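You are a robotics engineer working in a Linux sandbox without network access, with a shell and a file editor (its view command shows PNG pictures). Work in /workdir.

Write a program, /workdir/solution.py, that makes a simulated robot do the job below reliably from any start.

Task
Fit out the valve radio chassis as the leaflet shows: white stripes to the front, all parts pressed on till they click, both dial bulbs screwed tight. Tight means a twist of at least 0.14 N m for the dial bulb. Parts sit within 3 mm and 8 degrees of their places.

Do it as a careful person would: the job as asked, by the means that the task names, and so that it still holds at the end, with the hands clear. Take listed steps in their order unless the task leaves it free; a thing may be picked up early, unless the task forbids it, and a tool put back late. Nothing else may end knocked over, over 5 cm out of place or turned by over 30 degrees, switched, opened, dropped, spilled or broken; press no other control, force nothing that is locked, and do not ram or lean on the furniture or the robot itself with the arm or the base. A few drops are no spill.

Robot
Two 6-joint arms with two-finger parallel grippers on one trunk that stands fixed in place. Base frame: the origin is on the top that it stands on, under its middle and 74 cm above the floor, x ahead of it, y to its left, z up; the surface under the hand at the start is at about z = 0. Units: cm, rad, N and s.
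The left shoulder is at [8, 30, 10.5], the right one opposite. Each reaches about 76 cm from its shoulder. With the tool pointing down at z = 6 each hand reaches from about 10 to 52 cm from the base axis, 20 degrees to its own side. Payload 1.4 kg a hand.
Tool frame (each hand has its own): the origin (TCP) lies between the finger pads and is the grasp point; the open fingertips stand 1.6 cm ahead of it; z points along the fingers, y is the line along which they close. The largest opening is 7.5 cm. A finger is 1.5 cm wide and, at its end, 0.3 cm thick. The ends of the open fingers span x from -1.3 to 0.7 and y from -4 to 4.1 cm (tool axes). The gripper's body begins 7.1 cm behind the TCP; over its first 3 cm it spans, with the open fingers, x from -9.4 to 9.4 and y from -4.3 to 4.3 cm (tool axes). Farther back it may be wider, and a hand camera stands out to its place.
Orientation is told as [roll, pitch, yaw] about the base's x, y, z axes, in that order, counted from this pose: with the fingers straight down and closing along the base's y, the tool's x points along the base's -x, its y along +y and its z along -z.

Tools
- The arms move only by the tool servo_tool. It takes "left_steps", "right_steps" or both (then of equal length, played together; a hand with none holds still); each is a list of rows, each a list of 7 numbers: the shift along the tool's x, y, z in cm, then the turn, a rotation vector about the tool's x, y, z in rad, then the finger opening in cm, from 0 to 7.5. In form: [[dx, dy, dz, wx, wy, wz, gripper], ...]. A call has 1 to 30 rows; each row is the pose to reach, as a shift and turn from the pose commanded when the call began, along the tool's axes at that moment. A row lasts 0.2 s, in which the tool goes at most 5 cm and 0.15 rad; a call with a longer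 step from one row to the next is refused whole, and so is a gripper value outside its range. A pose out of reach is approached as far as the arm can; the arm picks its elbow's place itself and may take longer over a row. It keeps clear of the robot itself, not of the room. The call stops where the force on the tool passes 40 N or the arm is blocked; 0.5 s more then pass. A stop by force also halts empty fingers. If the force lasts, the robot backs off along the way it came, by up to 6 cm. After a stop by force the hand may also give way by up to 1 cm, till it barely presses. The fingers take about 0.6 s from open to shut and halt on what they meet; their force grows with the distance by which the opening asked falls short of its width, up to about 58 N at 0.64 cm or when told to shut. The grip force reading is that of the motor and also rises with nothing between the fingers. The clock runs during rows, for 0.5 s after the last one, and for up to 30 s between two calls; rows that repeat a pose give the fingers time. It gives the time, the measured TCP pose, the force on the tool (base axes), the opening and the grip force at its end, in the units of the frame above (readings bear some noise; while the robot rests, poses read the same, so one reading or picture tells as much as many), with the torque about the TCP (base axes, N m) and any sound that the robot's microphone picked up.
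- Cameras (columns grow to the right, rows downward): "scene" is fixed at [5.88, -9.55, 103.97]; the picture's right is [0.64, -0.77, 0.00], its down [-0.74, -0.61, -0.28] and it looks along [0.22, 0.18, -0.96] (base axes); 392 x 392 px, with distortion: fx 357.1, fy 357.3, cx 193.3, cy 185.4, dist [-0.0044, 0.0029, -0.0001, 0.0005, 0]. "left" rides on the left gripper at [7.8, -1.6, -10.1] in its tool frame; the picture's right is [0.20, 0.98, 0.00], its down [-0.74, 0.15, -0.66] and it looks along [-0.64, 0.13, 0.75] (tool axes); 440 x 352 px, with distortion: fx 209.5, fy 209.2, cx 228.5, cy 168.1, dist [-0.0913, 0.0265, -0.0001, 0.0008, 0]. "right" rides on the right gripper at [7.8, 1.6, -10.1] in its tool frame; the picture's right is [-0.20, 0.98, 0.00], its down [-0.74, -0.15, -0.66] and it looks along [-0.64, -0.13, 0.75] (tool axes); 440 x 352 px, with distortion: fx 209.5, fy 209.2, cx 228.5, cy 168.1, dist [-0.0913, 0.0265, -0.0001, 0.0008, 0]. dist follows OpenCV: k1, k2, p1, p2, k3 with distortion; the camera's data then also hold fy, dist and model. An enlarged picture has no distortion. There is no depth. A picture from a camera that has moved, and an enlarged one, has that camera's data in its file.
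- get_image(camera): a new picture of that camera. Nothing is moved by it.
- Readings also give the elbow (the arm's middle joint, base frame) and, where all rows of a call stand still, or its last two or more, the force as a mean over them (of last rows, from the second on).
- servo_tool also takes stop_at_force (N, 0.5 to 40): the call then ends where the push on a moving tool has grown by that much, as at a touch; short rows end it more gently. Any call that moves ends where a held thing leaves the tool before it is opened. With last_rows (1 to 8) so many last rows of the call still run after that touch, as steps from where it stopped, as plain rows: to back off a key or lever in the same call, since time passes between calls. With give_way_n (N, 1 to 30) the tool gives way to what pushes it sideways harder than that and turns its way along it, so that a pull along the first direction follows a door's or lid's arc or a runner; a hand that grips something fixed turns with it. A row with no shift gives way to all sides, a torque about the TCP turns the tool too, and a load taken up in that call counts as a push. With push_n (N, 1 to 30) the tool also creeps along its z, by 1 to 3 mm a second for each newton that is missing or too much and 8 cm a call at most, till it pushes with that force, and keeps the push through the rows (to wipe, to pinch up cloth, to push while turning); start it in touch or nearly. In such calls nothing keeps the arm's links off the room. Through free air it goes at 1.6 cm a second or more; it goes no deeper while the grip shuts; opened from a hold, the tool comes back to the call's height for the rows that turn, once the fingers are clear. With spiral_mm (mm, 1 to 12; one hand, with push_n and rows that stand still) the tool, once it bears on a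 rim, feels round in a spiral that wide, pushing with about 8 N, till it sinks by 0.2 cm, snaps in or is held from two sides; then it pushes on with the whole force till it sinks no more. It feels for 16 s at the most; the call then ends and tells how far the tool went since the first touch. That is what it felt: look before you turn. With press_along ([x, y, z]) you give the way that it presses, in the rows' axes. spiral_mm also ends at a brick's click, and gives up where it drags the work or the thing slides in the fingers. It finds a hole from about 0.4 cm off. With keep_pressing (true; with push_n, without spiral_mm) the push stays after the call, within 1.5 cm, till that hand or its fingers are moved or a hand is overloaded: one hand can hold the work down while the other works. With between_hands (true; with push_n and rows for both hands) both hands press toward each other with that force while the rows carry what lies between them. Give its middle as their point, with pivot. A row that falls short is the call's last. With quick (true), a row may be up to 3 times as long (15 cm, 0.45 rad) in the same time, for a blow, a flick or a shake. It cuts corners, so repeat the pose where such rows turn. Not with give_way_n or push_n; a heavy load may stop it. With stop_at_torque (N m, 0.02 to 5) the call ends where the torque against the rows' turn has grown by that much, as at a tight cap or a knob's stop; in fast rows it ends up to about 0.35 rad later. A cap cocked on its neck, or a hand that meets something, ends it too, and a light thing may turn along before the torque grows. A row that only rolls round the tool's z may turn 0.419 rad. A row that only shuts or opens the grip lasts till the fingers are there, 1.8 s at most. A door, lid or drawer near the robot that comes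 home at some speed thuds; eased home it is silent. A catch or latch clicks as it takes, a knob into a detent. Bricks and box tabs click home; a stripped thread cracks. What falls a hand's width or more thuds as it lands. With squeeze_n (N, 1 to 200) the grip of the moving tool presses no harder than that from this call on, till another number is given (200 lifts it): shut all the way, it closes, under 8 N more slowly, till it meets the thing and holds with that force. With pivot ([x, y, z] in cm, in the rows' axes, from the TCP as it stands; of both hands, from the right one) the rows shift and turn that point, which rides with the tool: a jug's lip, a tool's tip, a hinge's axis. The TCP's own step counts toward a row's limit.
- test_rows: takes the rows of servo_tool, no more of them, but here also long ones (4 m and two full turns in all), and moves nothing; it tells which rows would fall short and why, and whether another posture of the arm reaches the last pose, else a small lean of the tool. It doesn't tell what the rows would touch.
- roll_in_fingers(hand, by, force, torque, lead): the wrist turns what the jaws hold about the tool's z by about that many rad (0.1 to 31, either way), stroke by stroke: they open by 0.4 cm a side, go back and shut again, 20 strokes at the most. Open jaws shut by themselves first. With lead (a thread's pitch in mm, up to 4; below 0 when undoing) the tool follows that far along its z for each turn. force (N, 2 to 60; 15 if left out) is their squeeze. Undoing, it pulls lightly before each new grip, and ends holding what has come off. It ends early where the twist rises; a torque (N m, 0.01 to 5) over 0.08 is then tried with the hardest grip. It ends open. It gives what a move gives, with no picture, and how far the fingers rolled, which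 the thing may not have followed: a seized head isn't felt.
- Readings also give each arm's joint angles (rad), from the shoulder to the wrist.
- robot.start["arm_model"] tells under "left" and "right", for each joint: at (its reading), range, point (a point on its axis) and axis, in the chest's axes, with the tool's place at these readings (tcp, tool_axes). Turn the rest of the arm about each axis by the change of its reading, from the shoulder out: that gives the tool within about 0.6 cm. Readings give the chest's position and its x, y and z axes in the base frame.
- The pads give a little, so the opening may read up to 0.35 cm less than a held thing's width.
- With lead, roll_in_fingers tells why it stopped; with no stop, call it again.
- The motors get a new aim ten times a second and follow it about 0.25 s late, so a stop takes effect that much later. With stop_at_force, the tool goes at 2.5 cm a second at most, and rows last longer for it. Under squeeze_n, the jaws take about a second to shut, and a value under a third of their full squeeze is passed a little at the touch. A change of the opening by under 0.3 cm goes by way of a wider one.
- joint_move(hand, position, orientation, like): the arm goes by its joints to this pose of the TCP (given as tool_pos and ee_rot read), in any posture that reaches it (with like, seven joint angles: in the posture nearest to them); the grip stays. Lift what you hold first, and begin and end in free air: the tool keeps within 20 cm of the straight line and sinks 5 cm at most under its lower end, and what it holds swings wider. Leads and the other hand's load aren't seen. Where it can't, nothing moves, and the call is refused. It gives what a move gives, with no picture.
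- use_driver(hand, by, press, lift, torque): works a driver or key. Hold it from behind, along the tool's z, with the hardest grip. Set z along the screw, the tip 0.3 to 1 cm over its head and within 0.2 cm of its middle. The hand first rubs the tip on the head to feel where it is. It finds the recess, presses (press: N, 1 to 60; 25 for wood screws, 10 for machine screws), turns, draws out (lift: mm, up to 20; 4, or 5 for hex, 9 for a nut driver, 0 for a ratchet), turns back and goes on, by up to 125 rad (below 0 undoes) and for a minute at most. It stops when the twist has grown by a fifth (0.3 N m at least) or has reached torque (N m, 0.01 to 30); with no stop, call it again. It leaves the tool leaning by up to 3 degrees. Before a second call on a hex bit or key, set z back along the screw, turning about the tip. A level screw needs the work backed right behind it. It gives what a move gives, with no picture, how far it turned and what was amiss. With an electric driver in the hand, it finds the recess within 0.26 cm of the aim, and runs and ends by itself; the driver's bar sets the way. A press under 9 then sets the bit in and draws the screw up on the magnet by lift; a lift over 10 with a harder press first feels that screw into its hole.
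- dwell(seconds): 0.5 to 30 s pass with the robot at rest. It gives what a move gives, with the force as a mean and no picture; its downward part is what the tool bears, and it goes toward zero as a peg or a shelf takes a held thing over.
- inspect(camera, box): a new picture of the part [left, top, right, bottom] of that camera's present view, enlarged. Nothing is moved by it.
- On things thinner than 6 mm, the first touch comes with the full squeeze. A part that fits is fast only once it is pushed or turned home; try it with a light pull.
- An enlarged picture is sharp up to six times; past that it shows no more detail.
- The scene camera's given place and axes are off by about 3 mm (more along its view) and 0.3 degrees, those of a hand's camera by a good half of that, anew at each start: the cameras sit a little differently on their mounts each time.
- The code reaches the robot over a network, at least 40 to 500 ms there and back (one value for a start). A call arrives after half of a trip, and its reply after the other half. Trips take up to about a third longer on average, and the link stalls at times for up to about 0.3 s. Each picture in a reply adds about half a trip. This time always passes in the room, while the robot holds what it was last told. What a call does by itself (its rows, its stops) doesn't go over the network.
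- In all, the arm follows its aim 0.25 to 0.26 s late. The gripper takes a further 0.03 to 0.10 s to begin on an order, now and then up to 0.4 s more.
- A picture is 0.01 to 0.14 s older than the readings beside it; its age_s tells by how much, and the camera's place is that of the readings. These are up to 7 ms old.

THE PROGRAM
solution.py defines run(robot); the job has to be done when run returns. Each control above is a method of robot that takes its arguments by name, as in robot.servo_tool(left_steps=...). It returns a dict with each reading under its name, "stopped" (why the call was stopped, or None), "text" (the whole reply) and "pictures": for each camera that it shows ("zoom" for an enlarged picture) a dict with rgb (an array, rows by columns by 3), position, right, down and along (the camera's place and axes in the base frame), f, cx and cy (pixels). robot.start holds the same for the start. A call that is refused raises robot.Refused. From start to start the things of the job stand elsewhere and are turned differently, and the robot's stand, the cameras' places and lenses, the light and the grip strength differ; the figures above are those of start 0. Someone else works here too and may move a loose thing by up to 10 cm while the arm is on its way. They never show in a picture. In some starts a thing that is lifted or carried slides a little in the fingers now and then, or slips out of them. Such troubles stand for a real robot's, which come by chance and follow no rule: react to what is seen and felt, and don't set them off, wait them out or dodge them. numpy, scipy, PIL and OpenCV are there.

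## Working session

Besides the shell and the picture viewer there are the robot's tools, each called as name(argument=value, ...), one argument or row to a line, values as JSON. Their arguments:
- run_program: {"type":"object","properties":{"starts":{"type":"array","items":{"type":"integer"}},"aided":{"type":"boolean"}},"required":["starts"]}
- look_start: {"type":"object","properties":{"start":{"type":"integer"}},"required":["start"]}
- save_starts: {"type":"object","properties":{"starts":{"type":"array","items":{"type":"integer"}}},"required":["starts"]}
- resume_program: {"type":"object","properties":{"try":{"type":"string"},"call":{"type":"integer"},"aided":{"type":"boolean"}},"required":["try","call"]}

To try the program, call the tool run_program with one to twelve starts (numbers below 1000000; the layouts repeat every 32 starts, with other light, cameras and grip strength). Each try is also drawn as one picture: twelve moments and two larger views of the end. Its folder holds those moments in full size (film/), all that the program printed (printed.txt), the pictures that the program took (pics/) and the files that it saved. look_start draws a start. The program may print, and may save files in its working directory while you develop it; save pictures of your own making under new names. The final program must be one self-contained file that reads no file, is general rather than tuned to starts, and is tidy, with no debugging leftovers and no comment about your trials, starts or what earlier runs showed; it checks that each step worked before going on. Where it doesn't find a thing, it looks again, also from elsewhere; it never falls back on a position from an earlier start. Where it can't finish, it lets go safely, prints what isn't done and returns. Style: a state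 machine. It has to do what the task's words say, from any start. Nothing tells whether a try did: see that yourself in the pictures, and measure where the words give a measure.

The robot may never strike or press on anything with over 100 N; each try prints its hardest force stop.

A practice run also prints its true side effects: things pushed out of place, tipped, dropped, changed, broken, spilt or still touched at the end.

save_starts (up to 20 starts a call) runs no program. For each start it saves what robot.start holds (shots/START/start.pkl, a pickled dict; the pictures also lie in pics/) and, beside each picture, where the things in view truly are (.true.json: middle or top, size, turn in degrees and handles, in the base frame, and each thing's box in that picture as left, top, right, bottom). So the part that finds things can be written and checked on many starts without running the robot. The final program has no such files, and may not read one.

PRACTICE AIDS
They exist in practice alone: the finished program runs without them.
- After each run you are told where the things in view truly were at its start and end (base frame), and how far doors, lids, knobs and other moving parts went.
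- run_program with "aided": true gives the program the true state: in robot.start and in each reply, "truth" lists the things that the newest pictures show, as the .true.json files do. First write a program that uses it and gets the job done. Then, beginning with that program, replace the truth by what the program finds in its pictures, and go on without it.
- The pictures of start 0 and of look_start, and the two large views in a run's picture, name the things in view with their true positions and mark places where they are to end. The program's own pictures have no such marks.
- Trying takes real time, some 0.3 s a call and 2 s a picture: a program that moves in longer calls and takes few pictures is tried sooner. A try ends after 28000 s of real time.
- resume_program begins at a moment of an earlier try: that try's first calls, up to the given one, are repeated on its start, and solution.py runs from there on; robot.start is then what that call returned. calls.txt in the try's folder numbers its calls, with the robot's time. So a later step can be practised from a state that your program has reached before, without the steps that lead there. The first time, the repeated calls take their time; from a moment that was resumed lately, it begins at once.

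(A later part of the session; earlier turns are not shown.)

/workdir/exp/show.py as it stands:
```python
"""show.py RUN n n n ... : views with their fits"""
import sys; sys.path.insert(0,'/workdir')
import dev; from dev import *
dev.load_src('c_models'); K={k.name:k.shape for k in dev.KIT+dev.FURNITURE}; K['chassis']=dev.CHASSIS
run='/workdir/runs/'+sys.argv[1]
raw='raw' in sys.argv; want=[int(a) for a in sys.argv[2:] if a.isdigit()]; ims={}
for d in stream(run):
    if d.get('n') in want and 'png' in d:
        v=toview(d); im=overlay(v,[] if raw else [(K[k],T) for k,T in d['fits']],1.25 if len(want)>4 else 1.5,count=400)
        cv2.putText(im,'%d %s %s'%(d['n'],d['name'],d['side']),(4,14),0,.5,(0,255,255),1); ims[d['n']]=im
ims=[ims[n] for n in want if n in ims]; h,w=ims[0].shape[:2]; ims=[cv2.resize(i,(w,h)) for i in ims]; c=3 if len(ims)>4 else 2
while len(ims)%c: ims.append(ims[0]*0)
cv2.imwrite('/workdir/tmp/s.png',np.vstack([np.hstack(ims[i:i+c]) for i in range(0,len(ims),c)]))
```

View /workdir/tmp/s1.png

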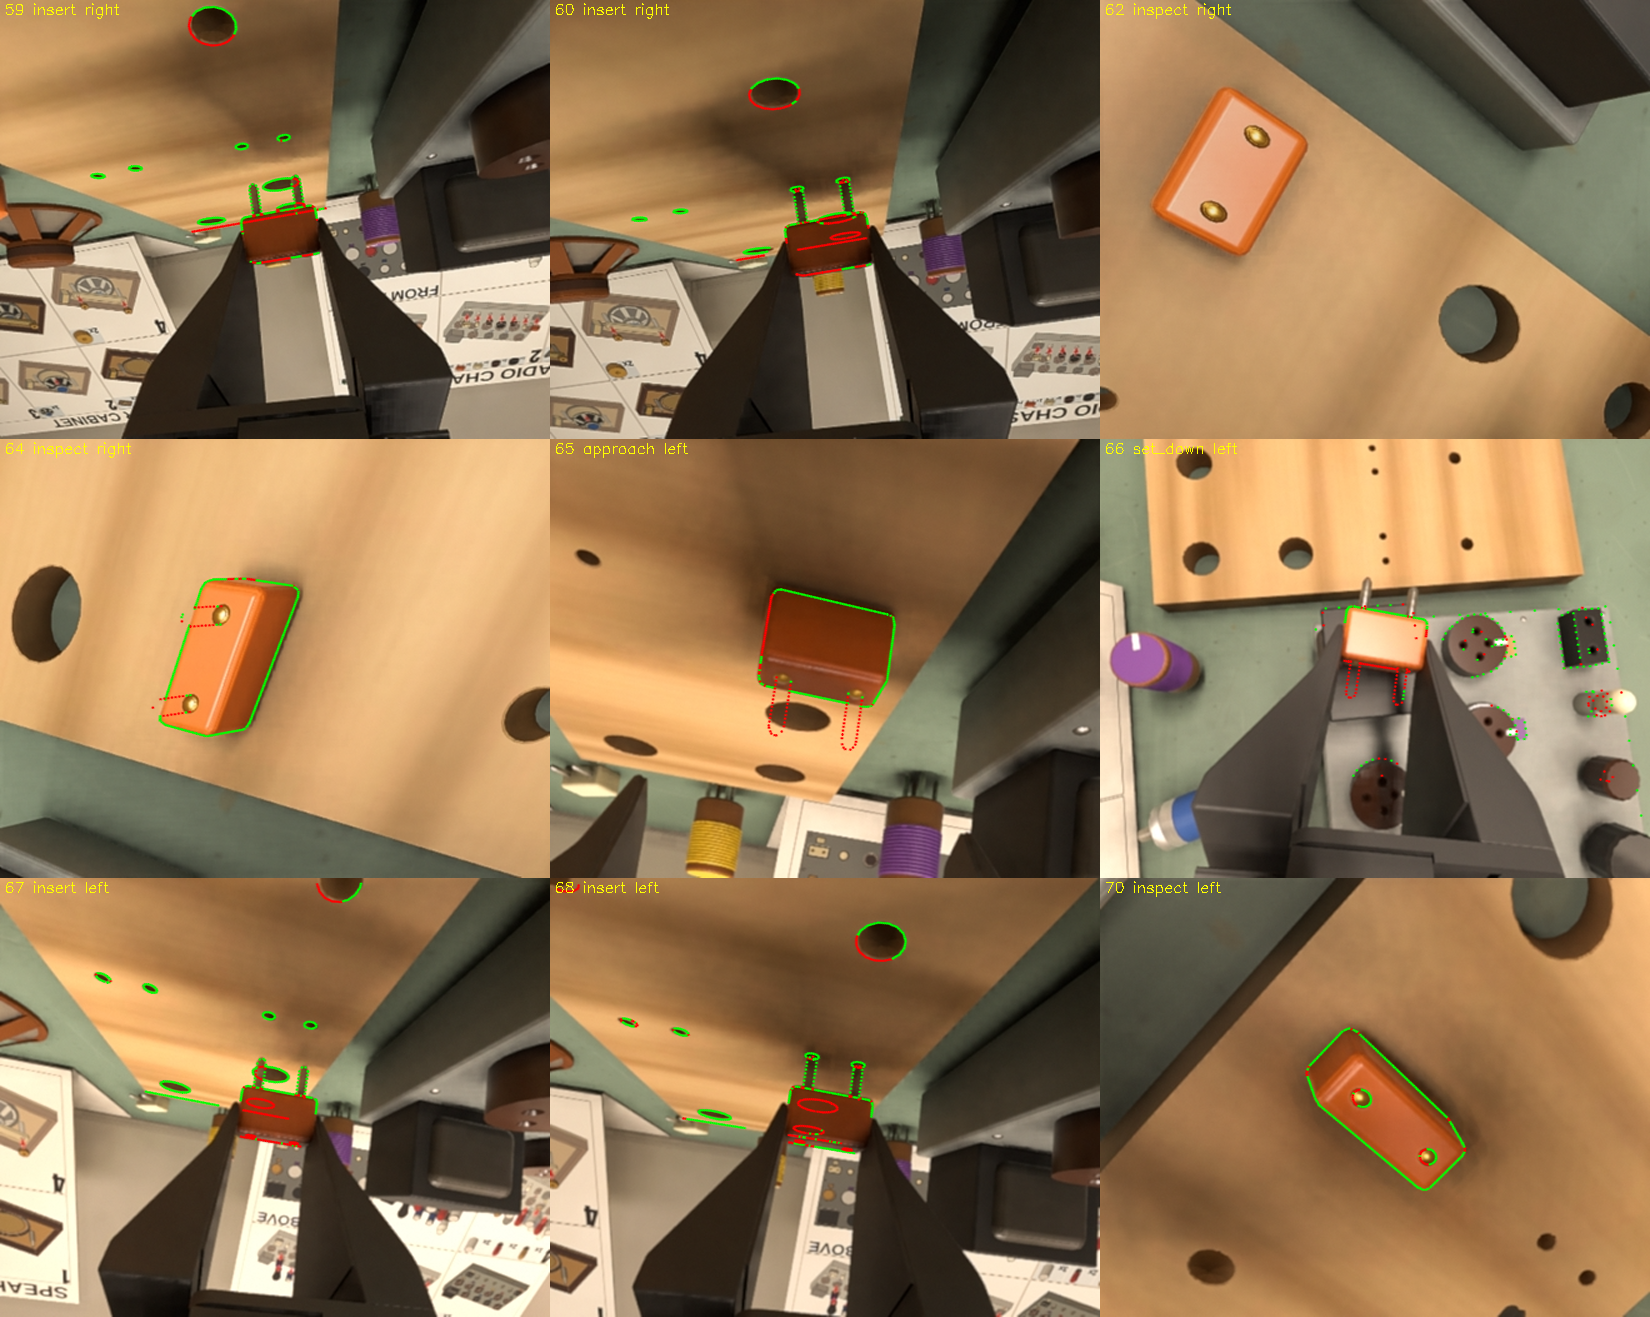

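```bash
cd /workdir; ./lg 025 28 860 1330 'learn|load|align|lower|search best' | cut -c1-150 | head -120; python exp/show.py 025_start28 73 74 75 76 78 80 81 82 83
```

```text
CHECK t864 c403 v64
INSPECT t864 c403 v64 cream block
 chassis not seen, view 65
 pins 1 view 66
 sight_thing 0.61 n271 s0.7 view 66
 thing cream block True [7.01 8.92 0.87] [141.14 91.56]
 plan cream block cost 7.84 stops 568 255
APPROACH t872 c407 v66
 allowed True 0.5 [-1.35 0. 2.22 0.93 0.03 -0.65]
 sight_thing 0.65 n273 s0.7 view 67
 thing cream block True [7.03 8.84 0.84] [143.83 92.01]
 pick left 316 of 800 z [-0.03 0.02 -1. ]
GRIP t882 c410 v67
 down [0. 0.08 -0.02 0.12 0.02 0.08] [0.1 0.2 1.9]
 grip (0.0,) 3.1
 lifted F [0.7 -0.6 -1.8]
CARRY t894 c418 v67
 goal False None [33.13 -1.03 9.57] [-150. 90.] q [-0.98 0.51 1.1 1.5 0.01 1.62]
SET_DOWN t899 c420 v67
 pins 1 view 68
RELEASE t908 c427 v68
 grip (4.0,) 3.97
 grip (7.5,) 7.51
INSPECT t914 c431 v68 cream block
 pins 1 view 70
 sight_thing 0.58 n286 s0.2 view 70
 thing cream block True [33.1 -0.94 9.78] [-2.87 90.32]
 plan cream block cost 3.15 direct 2257 255
APPROACH t918 c434 v70
 sight_thing 0.28 n283 s7.8 view 71
 thing cream block False [33.1 -0.94 9.78] [-2.87 90.32]
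 pick right 478 of 800 z [0.81 0.48 -0.34]
INSPECT t930 c437 v71 cream block
 pins 1 view 73
 sight_thing 0.63 n300 s0.4 view 73
 thing cream block True [33.14 -1.18 9.94] [-29.08 90.43]
 plan cream block cost 5.13 stops 3025 255
APPROACH t935 c440 v73
 sight_thing 0.54 n300 s2.3 view 74
 thing cream block True [32.93 -1.08 9.63] [4.62 90.81]
 pick left 188 of 800 z [0.64 0.36 -0.68]
GRIP t953 c443 v74
 down [-0.03 -0.01 0.01 -0.09 -0.09 -0.09] [0.5 0.8 1.3]
 grip (0.0,) 3.1
 lifted F [1.3 0.3 -1.3]
CARRY t963 c450 v74
 goal False board [29.28 -16.91 1.99] [-0.19 0.02] q [-1.28 0.83 0.95 1.1 -0.72 -1.18]
INSERT t968 c451 v74
 sight_thing 0.69 n192 s1.1 view 75
 thing board True [29.26 -13.37 -0.01] [0. 0.02]
 pins 1 view 75
 sight_thing 0.65 n181 s0.3 view 76
 thing board True [29.2 -13.38 -0.01] [0.03 0.04]
 pins 1 view 76
SET_DOWN t984 c464 v76
RELEASE t987 c465 v76
 grip (4.0,) 3.98
 grip (7.5,) 7.46
INSPECT t993 c469 v76 cream block
 pins 0 view 78
 sight_chassis 0.00 n0 s0.0 view 79
 chassis not seen, view 79
 pins 0 view 80
 sight_chassis 0.00 n0 s0.0 view 81
 chassis not seen, view 81
SEARCH t1017 c479 v82
 sight_chassis 0.00 n0 s0.0 view 84
 chassis not seen, view 84
 sight_chassis 0.00 n0 s0.0 view 87
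 chassis not seen, view 87
 missing ['cream block']
SEARCH t1110 c508 v94
 chassis not seen, view 96
 sight_chassis 0.00 n0 s0.0 view 98
 chassis not seen, view 98
 sight_chassis 0.00 n0 s0.0 view 99
 chassis not seen, view 99
 chassis not seen, view 100
 sight_chassis 0.00 n0 s0.0 view 106
 chassis not seen, view 106
 missing ['cream block']
SEARCH t1198 c537 v106
 chassis not seen, view 108
 sight_chassis 0.00 n0 s0.0 view 112
 chassis not seen, view 112
 sight_chassis 0.00 n0 s0.0 view 114
 chassis not seen, view 114
 sight_chassis 0.00 n0 s0.0 view 116
 chassis not seen, view 116
 sight_chassis 0.00 n0 s0.0 view 118
 chassis not seen, view 118
 missing []
INSPECT t1277 c564 v118 capacitor
 sight_thing 0.56 n245 s0.1 view 120
 thing capacitor True [40.67 23.51 1.5 ] [44.92 90.13]
 plan capacitor cost 8.01 stops 495 828
APPROACH t1282 c567 v120
 sight_thing 0.50 n292 s0.6 view 121
 thing capacitor True [40.65 23.44 1.46] [57.45 90.65]
 pick left 4557 of 2400 z [-0.07 -0.03 -1. ]
GRIP t1293 c571 v121
 down [-0.11 -0.05 -0.23 0.04 0.32 -0.08] [0.6 -0.9 0.2]
 grip (0.0,) 2.84
 lifted F [-0.2 0.4 -2.8]
CARRY t1308 c582 v121
 goal False None [11.13 13.05 1.5 ] [179.6 90. ] q [-1.12 -0.23 2.32 1.11 0.05 -1.1 ]
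SET_DOWN t1313 c585 v121
RELEASE t1322 c592 v122
 grip (3.7399999999999998,) 3.74
 grip (7.5,) 7.44
INSPECT t1329 c597 v122 capacitor
 sight_thing 0.52 n292 s0.0 view 124
 thing capacitor True [39.25 26.73 1.54] [173.01 90.05]
```

View /workdir/tmp/s.png

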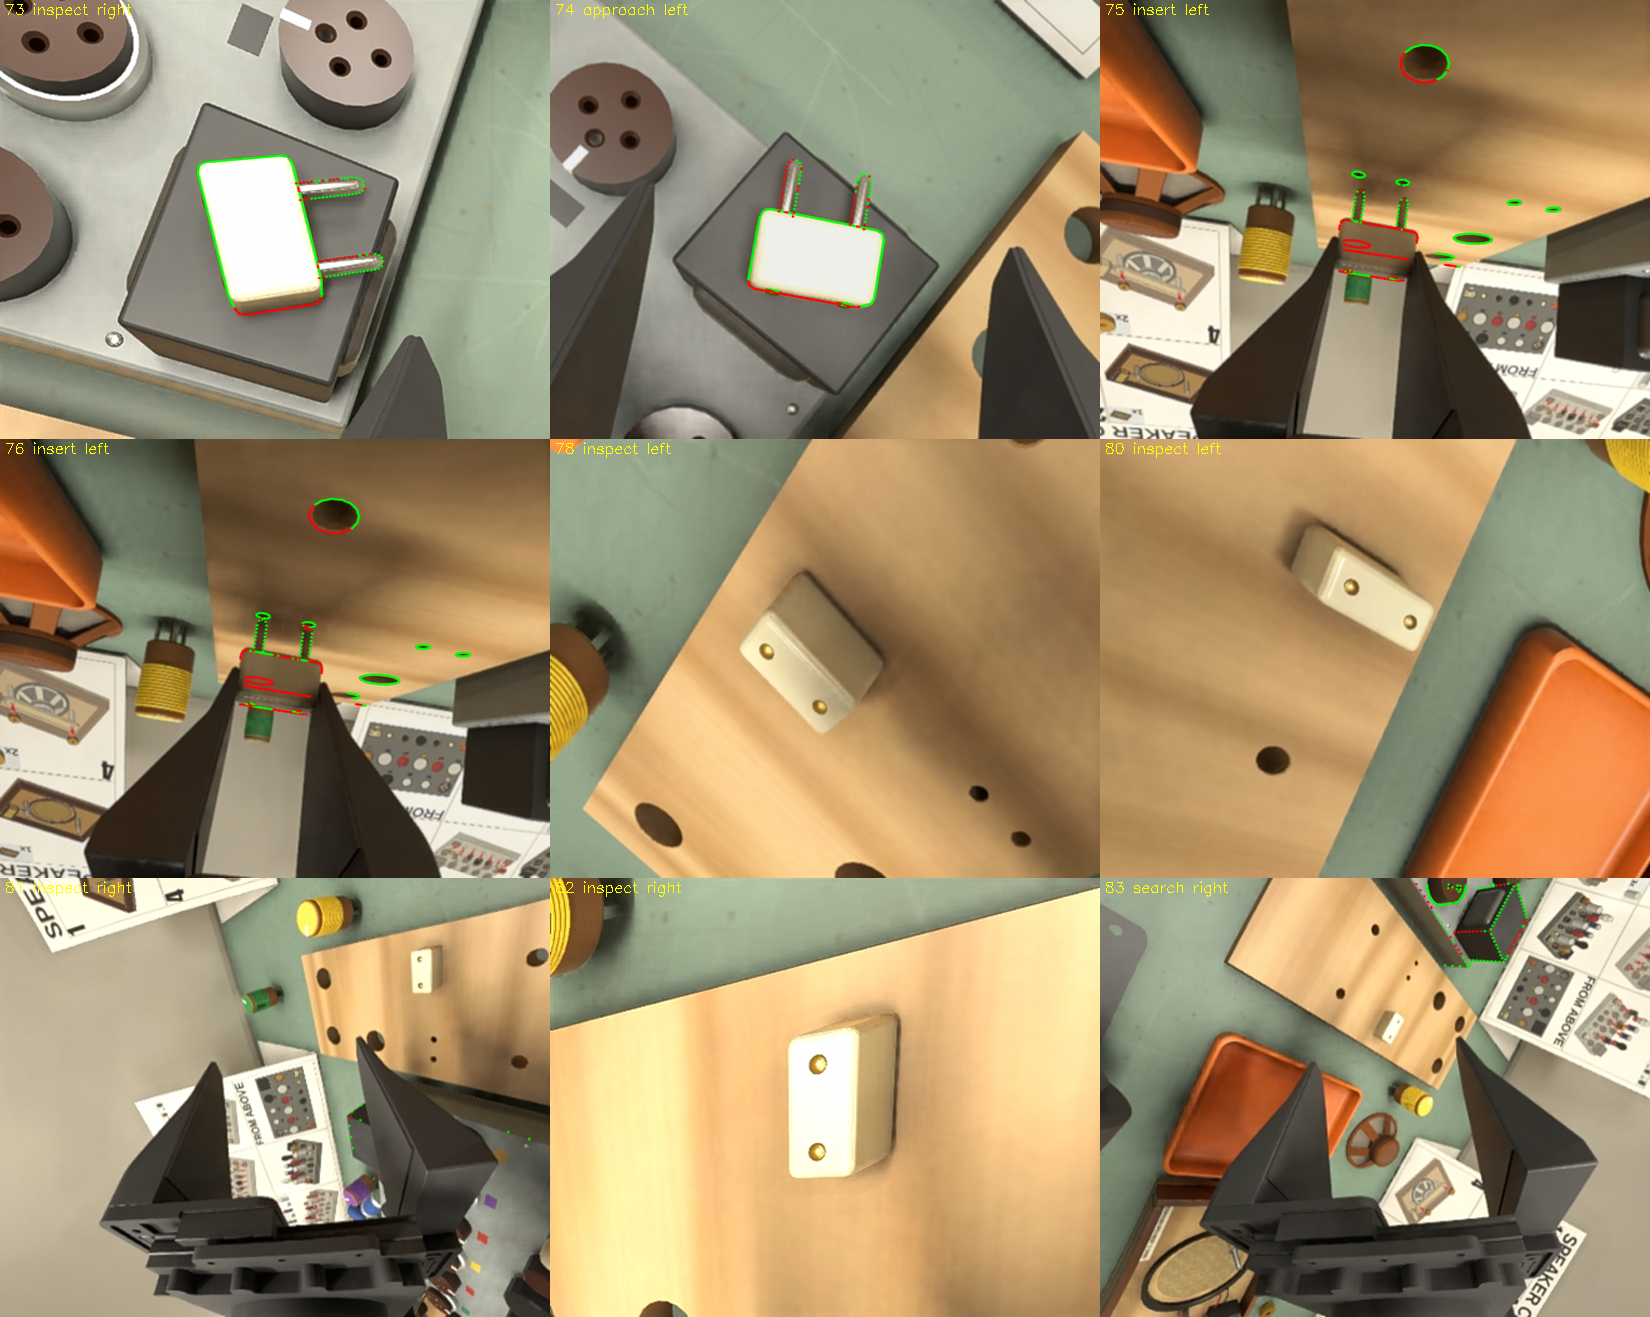

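```bash
cd /workdir; cat src/b_vision.py
```

```text
# ---------------------------------------------------------------- shapes
def tone(colour, against=None):
    """The way in colour space in which a face stands out from its neighbour or from any background."""
    if colour is None:
        return np.zeros(3)
    colour = np.array(colour, float)
    if against is not None:
        step = colour - against
    else:
        step = colour - colour.mean() + 0.3 * (colour.mean() - 115)
    return unit(step) if np.linalg.norm(step) > 12 else np.zeros(3)


def hull_planes(points):
    return np.unique(ConvexHull(points).equations.round(5), axis=0)


class Solids:
    """Convex bodies, each given by its planes, that hide things from a camera."""

    def __init__(self, bodies=()):
        self.bodies = list(bodies)
        self.planes = np.vstack(self.bodies) if self.bodies else np.zeros((0, 4))
        self.starts = np.cumsum([0] + [len(b) for b in self.bodies[:-1]])

    def at(self, T):
        back = inv(T)
        return Solids([b @ back for b in self.bodies])

    def __add__(self, other):
        return Solids(self.bodies + other.bodies)

    def hide(self, eye, points):
        if not self.bodies or not len(points):
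            return np.zeros(len(points), bool)
        rays = points - eye
        height = self.planes[:, :3] @ eye + self.planes[:, 3]
        slope = rays @ self.planes[:, :3].T
        slope[np.abs(slope) < 1e-9] = 1e-9
        t = -height / slope
        enter = np.maximum.reduceat(np.where(slope < 0, t, 0.0), self.starts, axis=1)
        leave = np.minimum.reduceat(np.where(slope > 0, t, 1.0), self.starts, axis=1)
        return ((leave - enter) * np.linalg.norm(rays, axis=1)[:, None] > 0.03).any(1)


class Shape:
    """The edges by which a thing is recognised. Each lies between two faces, the first on its left."""

    def __init__(self):
        self.blocks, self.bodies, self.tints = [], [], [np.zeros((0, 9))]

    def add(self, a, b, first, second, colours, sharp, weight=1.0):
        both = colours[0] is not None and colours[1] is not None
        fields = (a, b, first, second, tone(colours[0]), -tone(colours[1]),
                  tone(colours[0], colours[1]) if both else tone(colours[0]) - tone(colours[1]), [float(sharp), weight])
        count = len(np.atleast_2d(a))
        self.blocks.append(np.hstack([np.broadcast_to(f, (count, np.shape(f)[-1])) for f in fields]))

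    def patch(self, corners, colour, ground, weight=1.0, sides=None):
        """A flat mark; its corners run anticlockwise as seen from outside."""
        corners = np.array(corners, float)
        normal = unit(np.cross(corners[1] - corners[0], corners[2] - corners[1]))
        sides = slice(None) if sides is None else list(sides)
        self.add(corners[sides], np.roll(corners, -1, 0)[sides], normal, normal, (colour, ground), True, weight)

    def label(self, x, y, z, length, width, colour, ground, weight=1.0):
        self.patch([(x + i * length / 2, y + j * width / 2, z) for i, j in ((-1, -1), (1, -1), (1, 1), (-1, 1))],
                   colour, ground, weight)

    def disc(self, x, y, z, radius, colour, ground, weight=1.0):
        self.patch(1.013 * radius * circle(16) + (x, y, z), colour, ground, weight)

    def lathe(self, x, y, profile, weight=1.0, sides=32, solid=True):
        """A round body. Profile rows, from below: radius, height, colour from there on, and whether it is a rim."""
        out = circle(sides)
        facing = unit(out + np.roll(out, -1, 0))
        rings = [np.array([x, y, z]) + r * out for r, z, _, _ in profile]
        normals = [-EZ + 0 * out]
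        for (r0, z0, _, _), (r1, z1, _, _) in zip(profile, profile[1:]):
            normals.append(unit((z1 - z0) * facing + (r0 - r1) * EZ))
        normals.append(EZ + 0 * out)
        for k, (r, z, colour, rim) in enumerate(profile):
            if rim is not None and r > 0:
                self.add(rings[k], np.roll(rings[k], -1, 0), normals[k + 1], normals[k],
                         (colour, profile[max(k - 1, 0)][2]), rim, weight)
            if k + 1 < len(profile) and profile[k + 1][1] > z + 1e-3:
                self.add(rings[k], rings[k + 1], np.roll(normals[k + 1], 1, 0), normals[k + 1], (colour, colour), False, weight)
                if solid:
                    corners = [np.array([x, y, h]) + max(s - 0.03, 0.01) * out[::sides // 8]
                               for s, h in ((r, z), profile[k + 1][:2])]
                    self.bodies.append(hull_planes(np.vstack(corners)))

    def box(self, low, high, colour, weight=1.0, foot=True):
        ends = np.array([low, high], float)
        for axis in range(3):
            i, j = (axis + 1) % 3, (axis + 2) % 3
            for u, v in ((0, 0), (0, 1), (1, 0), (1, 1)):
                a, b = ends.copy()
                a[i] = b[i] = ends[u, i]
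                a[j] = b[j] = ends[v, j]
                faces = [(2 * u - 1) * np.eye(3)[i], (2 * v - 1) * np.eye(3)[j]]
                if foot or b[2] > low[2]:
                    self.add(a, b, *faces[::1 if u == v else -1], (colour, colour), True, weight)
        self.bodies.append(box_planes(ends[0] + 0.02, ends[1] - 0.02))

    def rounded_box(self, low, high, radius, colour):
        """A box whose edges are too round to show but in its outline."""
        sides = np.array(list(np.ndindex(2, 2, 2)))
        hull = ConvexHull([np.where(side, high, low) + radius * (2 * side - 1) * (way - 1) for side in sides for way in unit(sides[1:])])
        for face, k in np.argwhere(hull.neighbors > np.arange(len(hull.neighbors))[:, None]):
            faces, (a, b) = hull.equations[[face, hull.neighbors[face, k]], :3], hull.points[np.delete(hull.simplices[face], k)]
            bend = np.cross(*faces) @ (b - a)
            if abs(bend) > 0.02:
                self.add(a, b, *faces[::1 if bend > 0 else -1], (colour, colour), False)
        self.bodies.append(box_planes(np.add(low, radius / 2), np.subtract(high, radius / 2)))

    def tint(self, points, normals, colour):
        """Spots on the surface whose colour is known."""
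        self.tints.append(np.hstack(np.broadcast_arrays(np.atleast_2d(points), normals, colour)).astype(float))

    def band(self, radius, heights, colour):
        for z in heights:
            self.tint(radius * circle(10) + z * EZ, circle(10), colour)

    def lid(self, radius, z, colour):
        self.tint(radius * circle(5) + z * EZ, EZ, colour)

    def done(self):
        self.edges, self.solids, self.spots = np.vstack(self.blocks), Solids(self.bodies), np.vstack(self.tints)
        return self

    def outline(self, view, T, blockers, count):
        """About so many visible points on the edges: edge numbers, places along them, tones and weights."""
        eye = apply(inv(T), view.camera[:3, 3])
        e = self.edges
        towards = unit(eye - e[:, 0:3])
        first, second = (towards * e[:, 6:9]).sum(1), (towards * e[:, 9:12]).sum(1)
        crease = (first > 0.08) & (second > 0.08) & (e[:, 21] > 0)
        index = np.flatnonzero(crease | (first * second < 0))
        (a, depth_a), (b, depth_b) = view.project(apply(T, e[index, 0:3])), view.project(apply(T, e[index, 3:6]))
        near = (np.minimum(depth_a, depth_b) > 1.5) & (np.maximum(a, b) > 0).all(1) & (np.minimum(a, b) < view.size).all(1)
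        index, length = index[near], np.minimum(np.linalg.norm(a - b, axis=1), 400)[near]
        length = length * np.minimum(e[index, 22], 1.0)
        reach = np.cumsum(length)
        marks = np.arange(0.5, reach[-1], max(reach[-1] / count, 1.5)) if len(reach) else np.zeros(0)
        slot = np.searchsorted(reach, marks)
        index, along = index[slot], 1 - (reach[slot] - marks) / length[slot]
        local = self.points(index, along)[0]
        seen = view.shows(apply(T, local), 4, blockers)
        seen[seen] = ~self.solids.hide(eye, local[seen])
        index, along = index[seen], along[seen]
        tones = np.where(crease[index, None], e[index, 18:21], np.where(first[index, None] > 0, e[index, 12:15], e[index, 15:18]))
        return index, along, tones, np.maximum(e[index, 22], 1.0)

    def points(self, index, along):
        a, b = self.edges[index, 0:3], self.edges[index, 3:6]
        return a + along[:, None] * (b - a), unit(b - a)


def box_planes(low, high):
    return np.vstack([np.c_[np.eye(3), -np.array(high, float)], np.c_[-np.eye(3), np.array(low, float)]])


# ---------------------------------------------------------------- pictures
MAT, WOOD = (130, 143, 121), (215, 168, 112)


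PALETTE = np.stack(np.meshgrid(*[np.arange(1.5, 256, 4, dtype=np.float32)] * 3, indexing="ij"), -1).reshape(-1, 3)


def colour_density(colour):
    """How likely each shade of the palette is on a surface of this colour: in shadow, in the light, or glossy."""
    colour, density = np.array(colour, float), 0.0
    for share, light, gloss in ((0.35, 0.5, 0), (0.45, 0.95, 0), (0.2, 0.85, 50)):
        mean = np.minimum(light * colour + gloss, 248)
        covariance = 0.16 ** 2 * np.outer(colour, colour) + (9 + 0.5 * gloss) ** 2 + (2.5 + mean.max() / 50) ** 2 * np.eye(3)
        root = np.linalg.inv(np.linalg.cholesky(covariance)).astype(np.float32)
        off = (PALETTE - mean.astype(np.float32)) @ root.T
        density = density + share * np.linalg.det(root) * (1 + np.einsum("ij,ij->i", off, off) / 8) ** -5.5
    return density


GROUNDS = {colour: colour_density(colour) for colour in (MAT, WOOD)}


@lru_cache(None)
def likeness(colour):
    """For each shade of the palette: how much it speaks for this colour rather than for the ground, from 0 to 1."""
    own = colour_density(colour)
    return (own / (own + 6e-6 + 0.5 * sum(density for other, density in GROUNDS.items() if other != colour))).astype(np.float32)


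def shades(pixels):
    r, g, b = np.moveaxis(np.minimum(pixels, 255).astype(np.int32) >> 2, -1, 0)
    return r << 12 | g << 6 | b


def sample(image, pixels):
    pixels = np.asarray(pixels, np.float32)
    return cv2.remap(image, pixels[..., 0], pixels[..., 1], cv2.INTER_LINEAR, borderMode=cv2.BORDER_REPLICATE)


class View:
    """A picture with its lens, the place of its camera and what is known to block its sight."""

    def __init__(self, picture, camera=None, blockers=Solids()):
        self.rgb = np.asarray(picture["rgb"], np.uint8)
        self.size = np.array(self.rgb.shape[1::-1])
        self.focal = np.array([picture["f"], picture.get("fy", picture["f"])])
        self.centre = np.array([picture["cx"], picture["cy"]]) - 0.5
        self.dist = np.array(picture.get("dist", np.zeros(5)), float)
        if camera is None:
            u, _, v = np.linalg.svd(np.array([picture["right"], picture["down"], picture["along"]]).T)
            camera = pose(u @ v, picture["position"])
        self.camera, self.blockers = camera, blockers
        self.gain = np.ones(3, np.float32)
        self.slopes = self.maps = self.shades = None

    def project(self, points):
        local = (points - self.camera[:3, 3]) @ self.camera[:3, :3]
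        flat = local[..., :2] / np.maximum(local[..., 2:], 0.1)
        if self.dist.any():
            k1, k2, p1, p2, k3 = self.dist
            x, y = flat[..., :1], flat[..., 1:]
            r2 = np.minimum(x * x + y * y, 3.0)
            flat = flat * (1 + r2 * (k1 + r2 * (k2 + r2 * k3))) + np.concatenate(
                [2 * p1 * x * y + p2 * (r2 + 2 * x * x), p1 * (r2 + 2 * y * y) + 2 * p2 * x * y], -1)
        return flat * self.focal + self.centre, local[..., 2]

    def shows(self, points, margin=4, blockers=Solids()):
        pixels, depth = self.project(points)
        seen = (depth > 1.5) & (pixels > margin).all(1) & (pixels < self.size - 1 - margin).all(1)
        seen[seen] = ~(self.blockers + blockers).hide(self.camera[:3, 3], points[seen])
        return seen

    def rays(self, pixels):
        flat = (np.array(pixels, float).reshape(-1, 2) - self.centre) / self.focal
        if self.dist.any():
            flat = cv2.undistortPoints(flat[:, None], np.eye(3), self.dist)[:, 0]
        return unit(np.c_[flat, np.ones(len(flat))]) @ self.camera[:3, :3].T

    def on_level(self, pixels, z):
        rays, eye = self.rays(pixels), self.camera[:3, 3]
        return eye + rays * ((z - eye[2]) / np.minimum(rays[:, 2], -0.02))[:, None]

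    def paint(self, colour, where=slice(None)):
        """How much the pixels look like this colour."""
        if self.shades is None:
            self.shades = shades(cv2.GaussianBlur(self.rgb.astype(np.float32), (0, 0), 0.8) * self.gain)
        return likeness(tuple(int(c) for c in colour))[self.shades[where]]

    def facing(self, spots, poses):
        eyes = apply(inv(poses), self.camera[:3, 3])
        return (unit(eyes - spots[:, :3]) * spots[:, 3:6]).sum(-1)

    def spot_matches(self, spots, poses, blockers=None):
        """For each pose and spot: how well its colour is met (0 to 1), and how squarely it is seen."""
        points, facing = apply(poses, spots[:, :3]), self.facing(spots, poses)
        pixels, depth = self.project(points)
        seen = (facing > 0.2) & (depth > 1.5) & (pixels > 0).all(-1) & (pixels < self.size - 1).all(-1)
        if blockers is not None:
            seen[seen] = self.shows(points[seen], 0, blockers)
        x, y = np.rint(np.where(seen[..., None], pixels, 0)).astype(int).transpose(2, 0, 1)
        matches = np.zeros(seen.shape)
        for colour in np.unique(spots[:, 6:], axis=0):
            k = (spots[:, 6:] == colour).all(1)
            matches[:, k] = self.paint(colour, (y[:, k], x[:, k]))
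        return matches, seen * facing

    def gradients(self):
        if self.slopes is None:
            smooth = cv2.GaussianBlur(self.rgb.astype(np.float32), (0, 0), 0.7)
            self.slopes = [cv2.Sobel(smooth, cv2.CV_32F, i, 1 - i, scale=1 / 8) for i in (1, 0)]
        return self.slopes

    def edge_maps(self):
        """How much each pixel looks like an edge, for eight directions."""
        if self.maps is None:
            gx, gy = self.gradients()
            xx, yy, xy = (gx * gx).sum(2), (gy * gy).sum(2), (gx * gy).sum(2)
            a = np.arange(8, dtype=np.float32)[:, None, None] * np.float32(np.pi / 8)
            c, s = np.cos(a), np.sin(a)
            strength = np.sqrt(np.maximum(c * c * xx + 2 * c * s * xy + s * s * yy, 0))
            strength = np.maximum(strength - 1.5 * np.roll(strength, 4, 0) - 1.0, 0)
            self.maps = strength / (strength + 6)
        return self.maps

    def normals(self, points, tangents):
        """Pixels of edge points and the directions across the edges, towards their first faces."""
        pixels = self.project(points)[0]
        along = unit(self.project(points + 0.01 * tangents)[0] - pixels)
        return pixels, np.stack([along[:, 1], -along[:, 0]], 1)

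    def nearest_edges(self, pixels, normals, tones, reach):
        """How far across each point the likeliest edge lies, and how clear it is (0 to 1)."""
        steps = np.arange(-int(reach) - 1, int(reach) + 2)
        where = pixels[:, None] + steps[None, :, None] * normals[:, None]
        gx, gy = (sample(g, where) for g in self.gradients())
        nx, ny = normals[:, None, :1], normals[:, None, 1:]
        across, lengthwise = gx * nx + gy * ny, gx * ny - gy * nx
        size = np.linalg.norm(across, axis=2)
        toned = np.linalg.norm(tones, axis=1)[:, None] > 0.1
        strength = np.where(toned, 0.3 * size + 0.7 * (across * unit(tones)[:, None]).sum(2), size)
        clear = np.maximum(strength - 0.8 * np.linalg.norm(lengthwise, axis=2) - 0.7, 0)
        clear = (clear / (clear + 5))[:, 1:-1]
        before, here, after = strength[:, :-2], strength[:, 1:-1], strength[:, 2:]
        clear = clear * ((here >= before) & (here > after))
        best = np.argmax(clear * np.exp(-0.5 * (steps[1:-1] / (0.9 * reach)) ** 2), axis=1)
        pick = (np.arange(len(best)), best)
        bulge = np.maximum(2 * here[pick] - before[pick] - after[pick], 1e-6)
        return steps[1:-1][best] + np.clip((after[pick] - before[pick]) / (2 * bulge), -0.5, 0.5), clear[pick]


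# ---------------------------------------------------------------- fitting shapes to pictures
def nudged(T, step):
    return pose(rot(step[3:]) @ T[:3, :3], T[:3, 3] + step[:3])


def difference(T, T0):
    return np.r_[T[:3, 3] - T0[:3, 3], rotvec(T[:3, :3] @ T0[:3, :3].T)]


def spread(shift, turn, axes=np.eye(3)):
    """The covariance of a pose whose shifts and turns along these axes have these standard deviations."""
    basis = np.kron(np.eye(2), axes)
    return basis @ np.diag(np.r_[np.ones(3) * shift, np.ones(3) * turn] ** 2) @ basis.T


def lever(arm):
    """How a pose error about one point reads at a point so far away."""
    L = np.eye(6)
    L[:3, 3:] = np.cross(arm, np.eye(3))
    return L


class Fit:
    def __init__(self, T, information=np.zeros((6, 6)), score=0.0, count=0, surprise=0.0):
        self.T, self.information, self.score, self.count, self.surprise = T, information, score, count, surprise

    def merit(self):
        """The score, counting for less where few edges were in sight."""
        return self.score * np.sqrt(self.count)


def fit_shape(shape, T, views, prior, reaches=(8, 5, 3, 2), blockers=Solids(), mean=None, count=500):
    """Draws a shape's edges onto those of the pictures. The score tells what share of them was found."""
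    mean = T if mean is None else mean
    stiffness = np.linalg.inv(prior)
    for reach in reaches:
        found, total, seen = [], 0.0, 0
        for view in views:
            index, along, tones, weights = shape.outline(view, T, blockers, count)
            if len(index):
                local, tangents = shape.points(index, along)
                pixels, normals = view.normals(apply(T, local), tangents @ T[:3, :3].T)
                offsets, clear = view.nearest_edges(pixels, normals, tones, reach)
                found.append((view, local, pixels + offsets[:, None] * normals, normals, clear * weights))
                total, seen = total + weights.sum(), seen + len(index)
        if seen < 12:
            return Fit(T)
        for width in (max(0.6 * reach, 0.8), max(0.35 * reach, 0.6), max(0.2 * reach, 0.5)):
            information, pull, score = np.zeros((6, 6)), np.zeros(6), 0.0
            for view, local, targets, normals, weights in found:
                points = apply(T, local)
                pixels = view.project(points)[0]
                slope = ((view.project(points + 0.001 * np.eye(3)[:, None])[0] - pixels) * normals).sum(2).T * 1000
                rows = np.hstack([slope, np.cross(points - T[:3, 3], slope)])
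                gaps = ((targets - pixels) * normals).sum(1)
                trust = weights / (1 + (gaps / width) ** 2) ** 2 / (6 * width ** 2)
                information += rows.T @ (rows * trust[:, None])
                pull += rows.T @ (trust * gaps)
                score += (weights * np.exp(-0.5 * (gaps / 0.9) ** 2)).sum()
            T = nudged(T, np.linalg.solve(information + stiffness, pull - stiffness @ difference(T, mean)))
    off = difference(T, mean)
    return Fit(T, information, score / total, seen, float(np.sqrt(off @ stiffness @ off)))


def best_shifts(shape, T, view, reach, blockers=Solids(), count=300, keep=1):
    """The shifts in the picture, up to so many pixels, at which the shape's outline meets the most edges."""
    index, along, _, weights = shape.outline(view, T, blockers, count)
    if len(index) < 12:
        return []
    local, tangents = shape.points(index, along)
    pixels, normals = view.normals(apply(T, local), tangents @ T[:3, :3].T)
    direction = np.rint(np.arctan2(normals[:, 1], normals[:, 0]) * 8 / np.pi).astype(int) % 8
    maps, reach = view.edge_maps(), int(reach)
    total = np.zeros((2 * reach + 1, 2 * reach + 1), np.float32)
    for d, (x, y), weight in zip(direction, np.rint(pixels).astype(int), weights):
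        x0, y0 = max(x - reach, 0), max(y - reach, 0)
        window = maps[d, y0:y + reach + 1, x0:x + reach + 1]
        top, left = y0 - y + reach, x0 - x + reach
        total[top:top + window.shape[0], left:left + window.shape[1]] += weight * window
    total = cv2.GaussianBlur(total / np.float32(weights.sum()), (0, 0), 1.0)
    ys, xs = np.nonzero(total >= cv2.dilate(total, np.ones((7, 7))))
    order = np.argsort(-total[ys, xs])[:keep]
    middle = pixels.mean(0)
    return [(float(total[y, x]), middle, middle + (x - reach, y - reach)) for y, x in zip(ys[order], xs[order])]


def search_shape(shape, guesses, view, prior, reach, blockers=Solids(), mean=None, level=None, tries=3, count=500):
    """Fits a shape from the best of many guesses, each slid over the picture (on a level, if one is given)."""
    starts = []
    eye = view.camera[:3, 3]
    for T in guesses:
        for value, old, new in best_shifts(shape, T, view, reach, blockers, keep=2):
            if level is None:
                a, b = view.rays([old, new])
                turn = rot(np.cross(a, b))
                starts.append((value, pose(turn, eye - turn @ eye) @ T))
            else:
                a, b = view.on_level([old, new], level)
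                starts.append((value, shifted(T, b - a)))
    starts.sort(key=lambda s: -s[0])
    fits = [fit_shape(shape, T, [view], prior, (6, 4, 3, 2), blockers, mean, count) for _, T in starts[:tries]]
    return max(fits, key=Fit.merit, default=Fit(guesses[0]))
```

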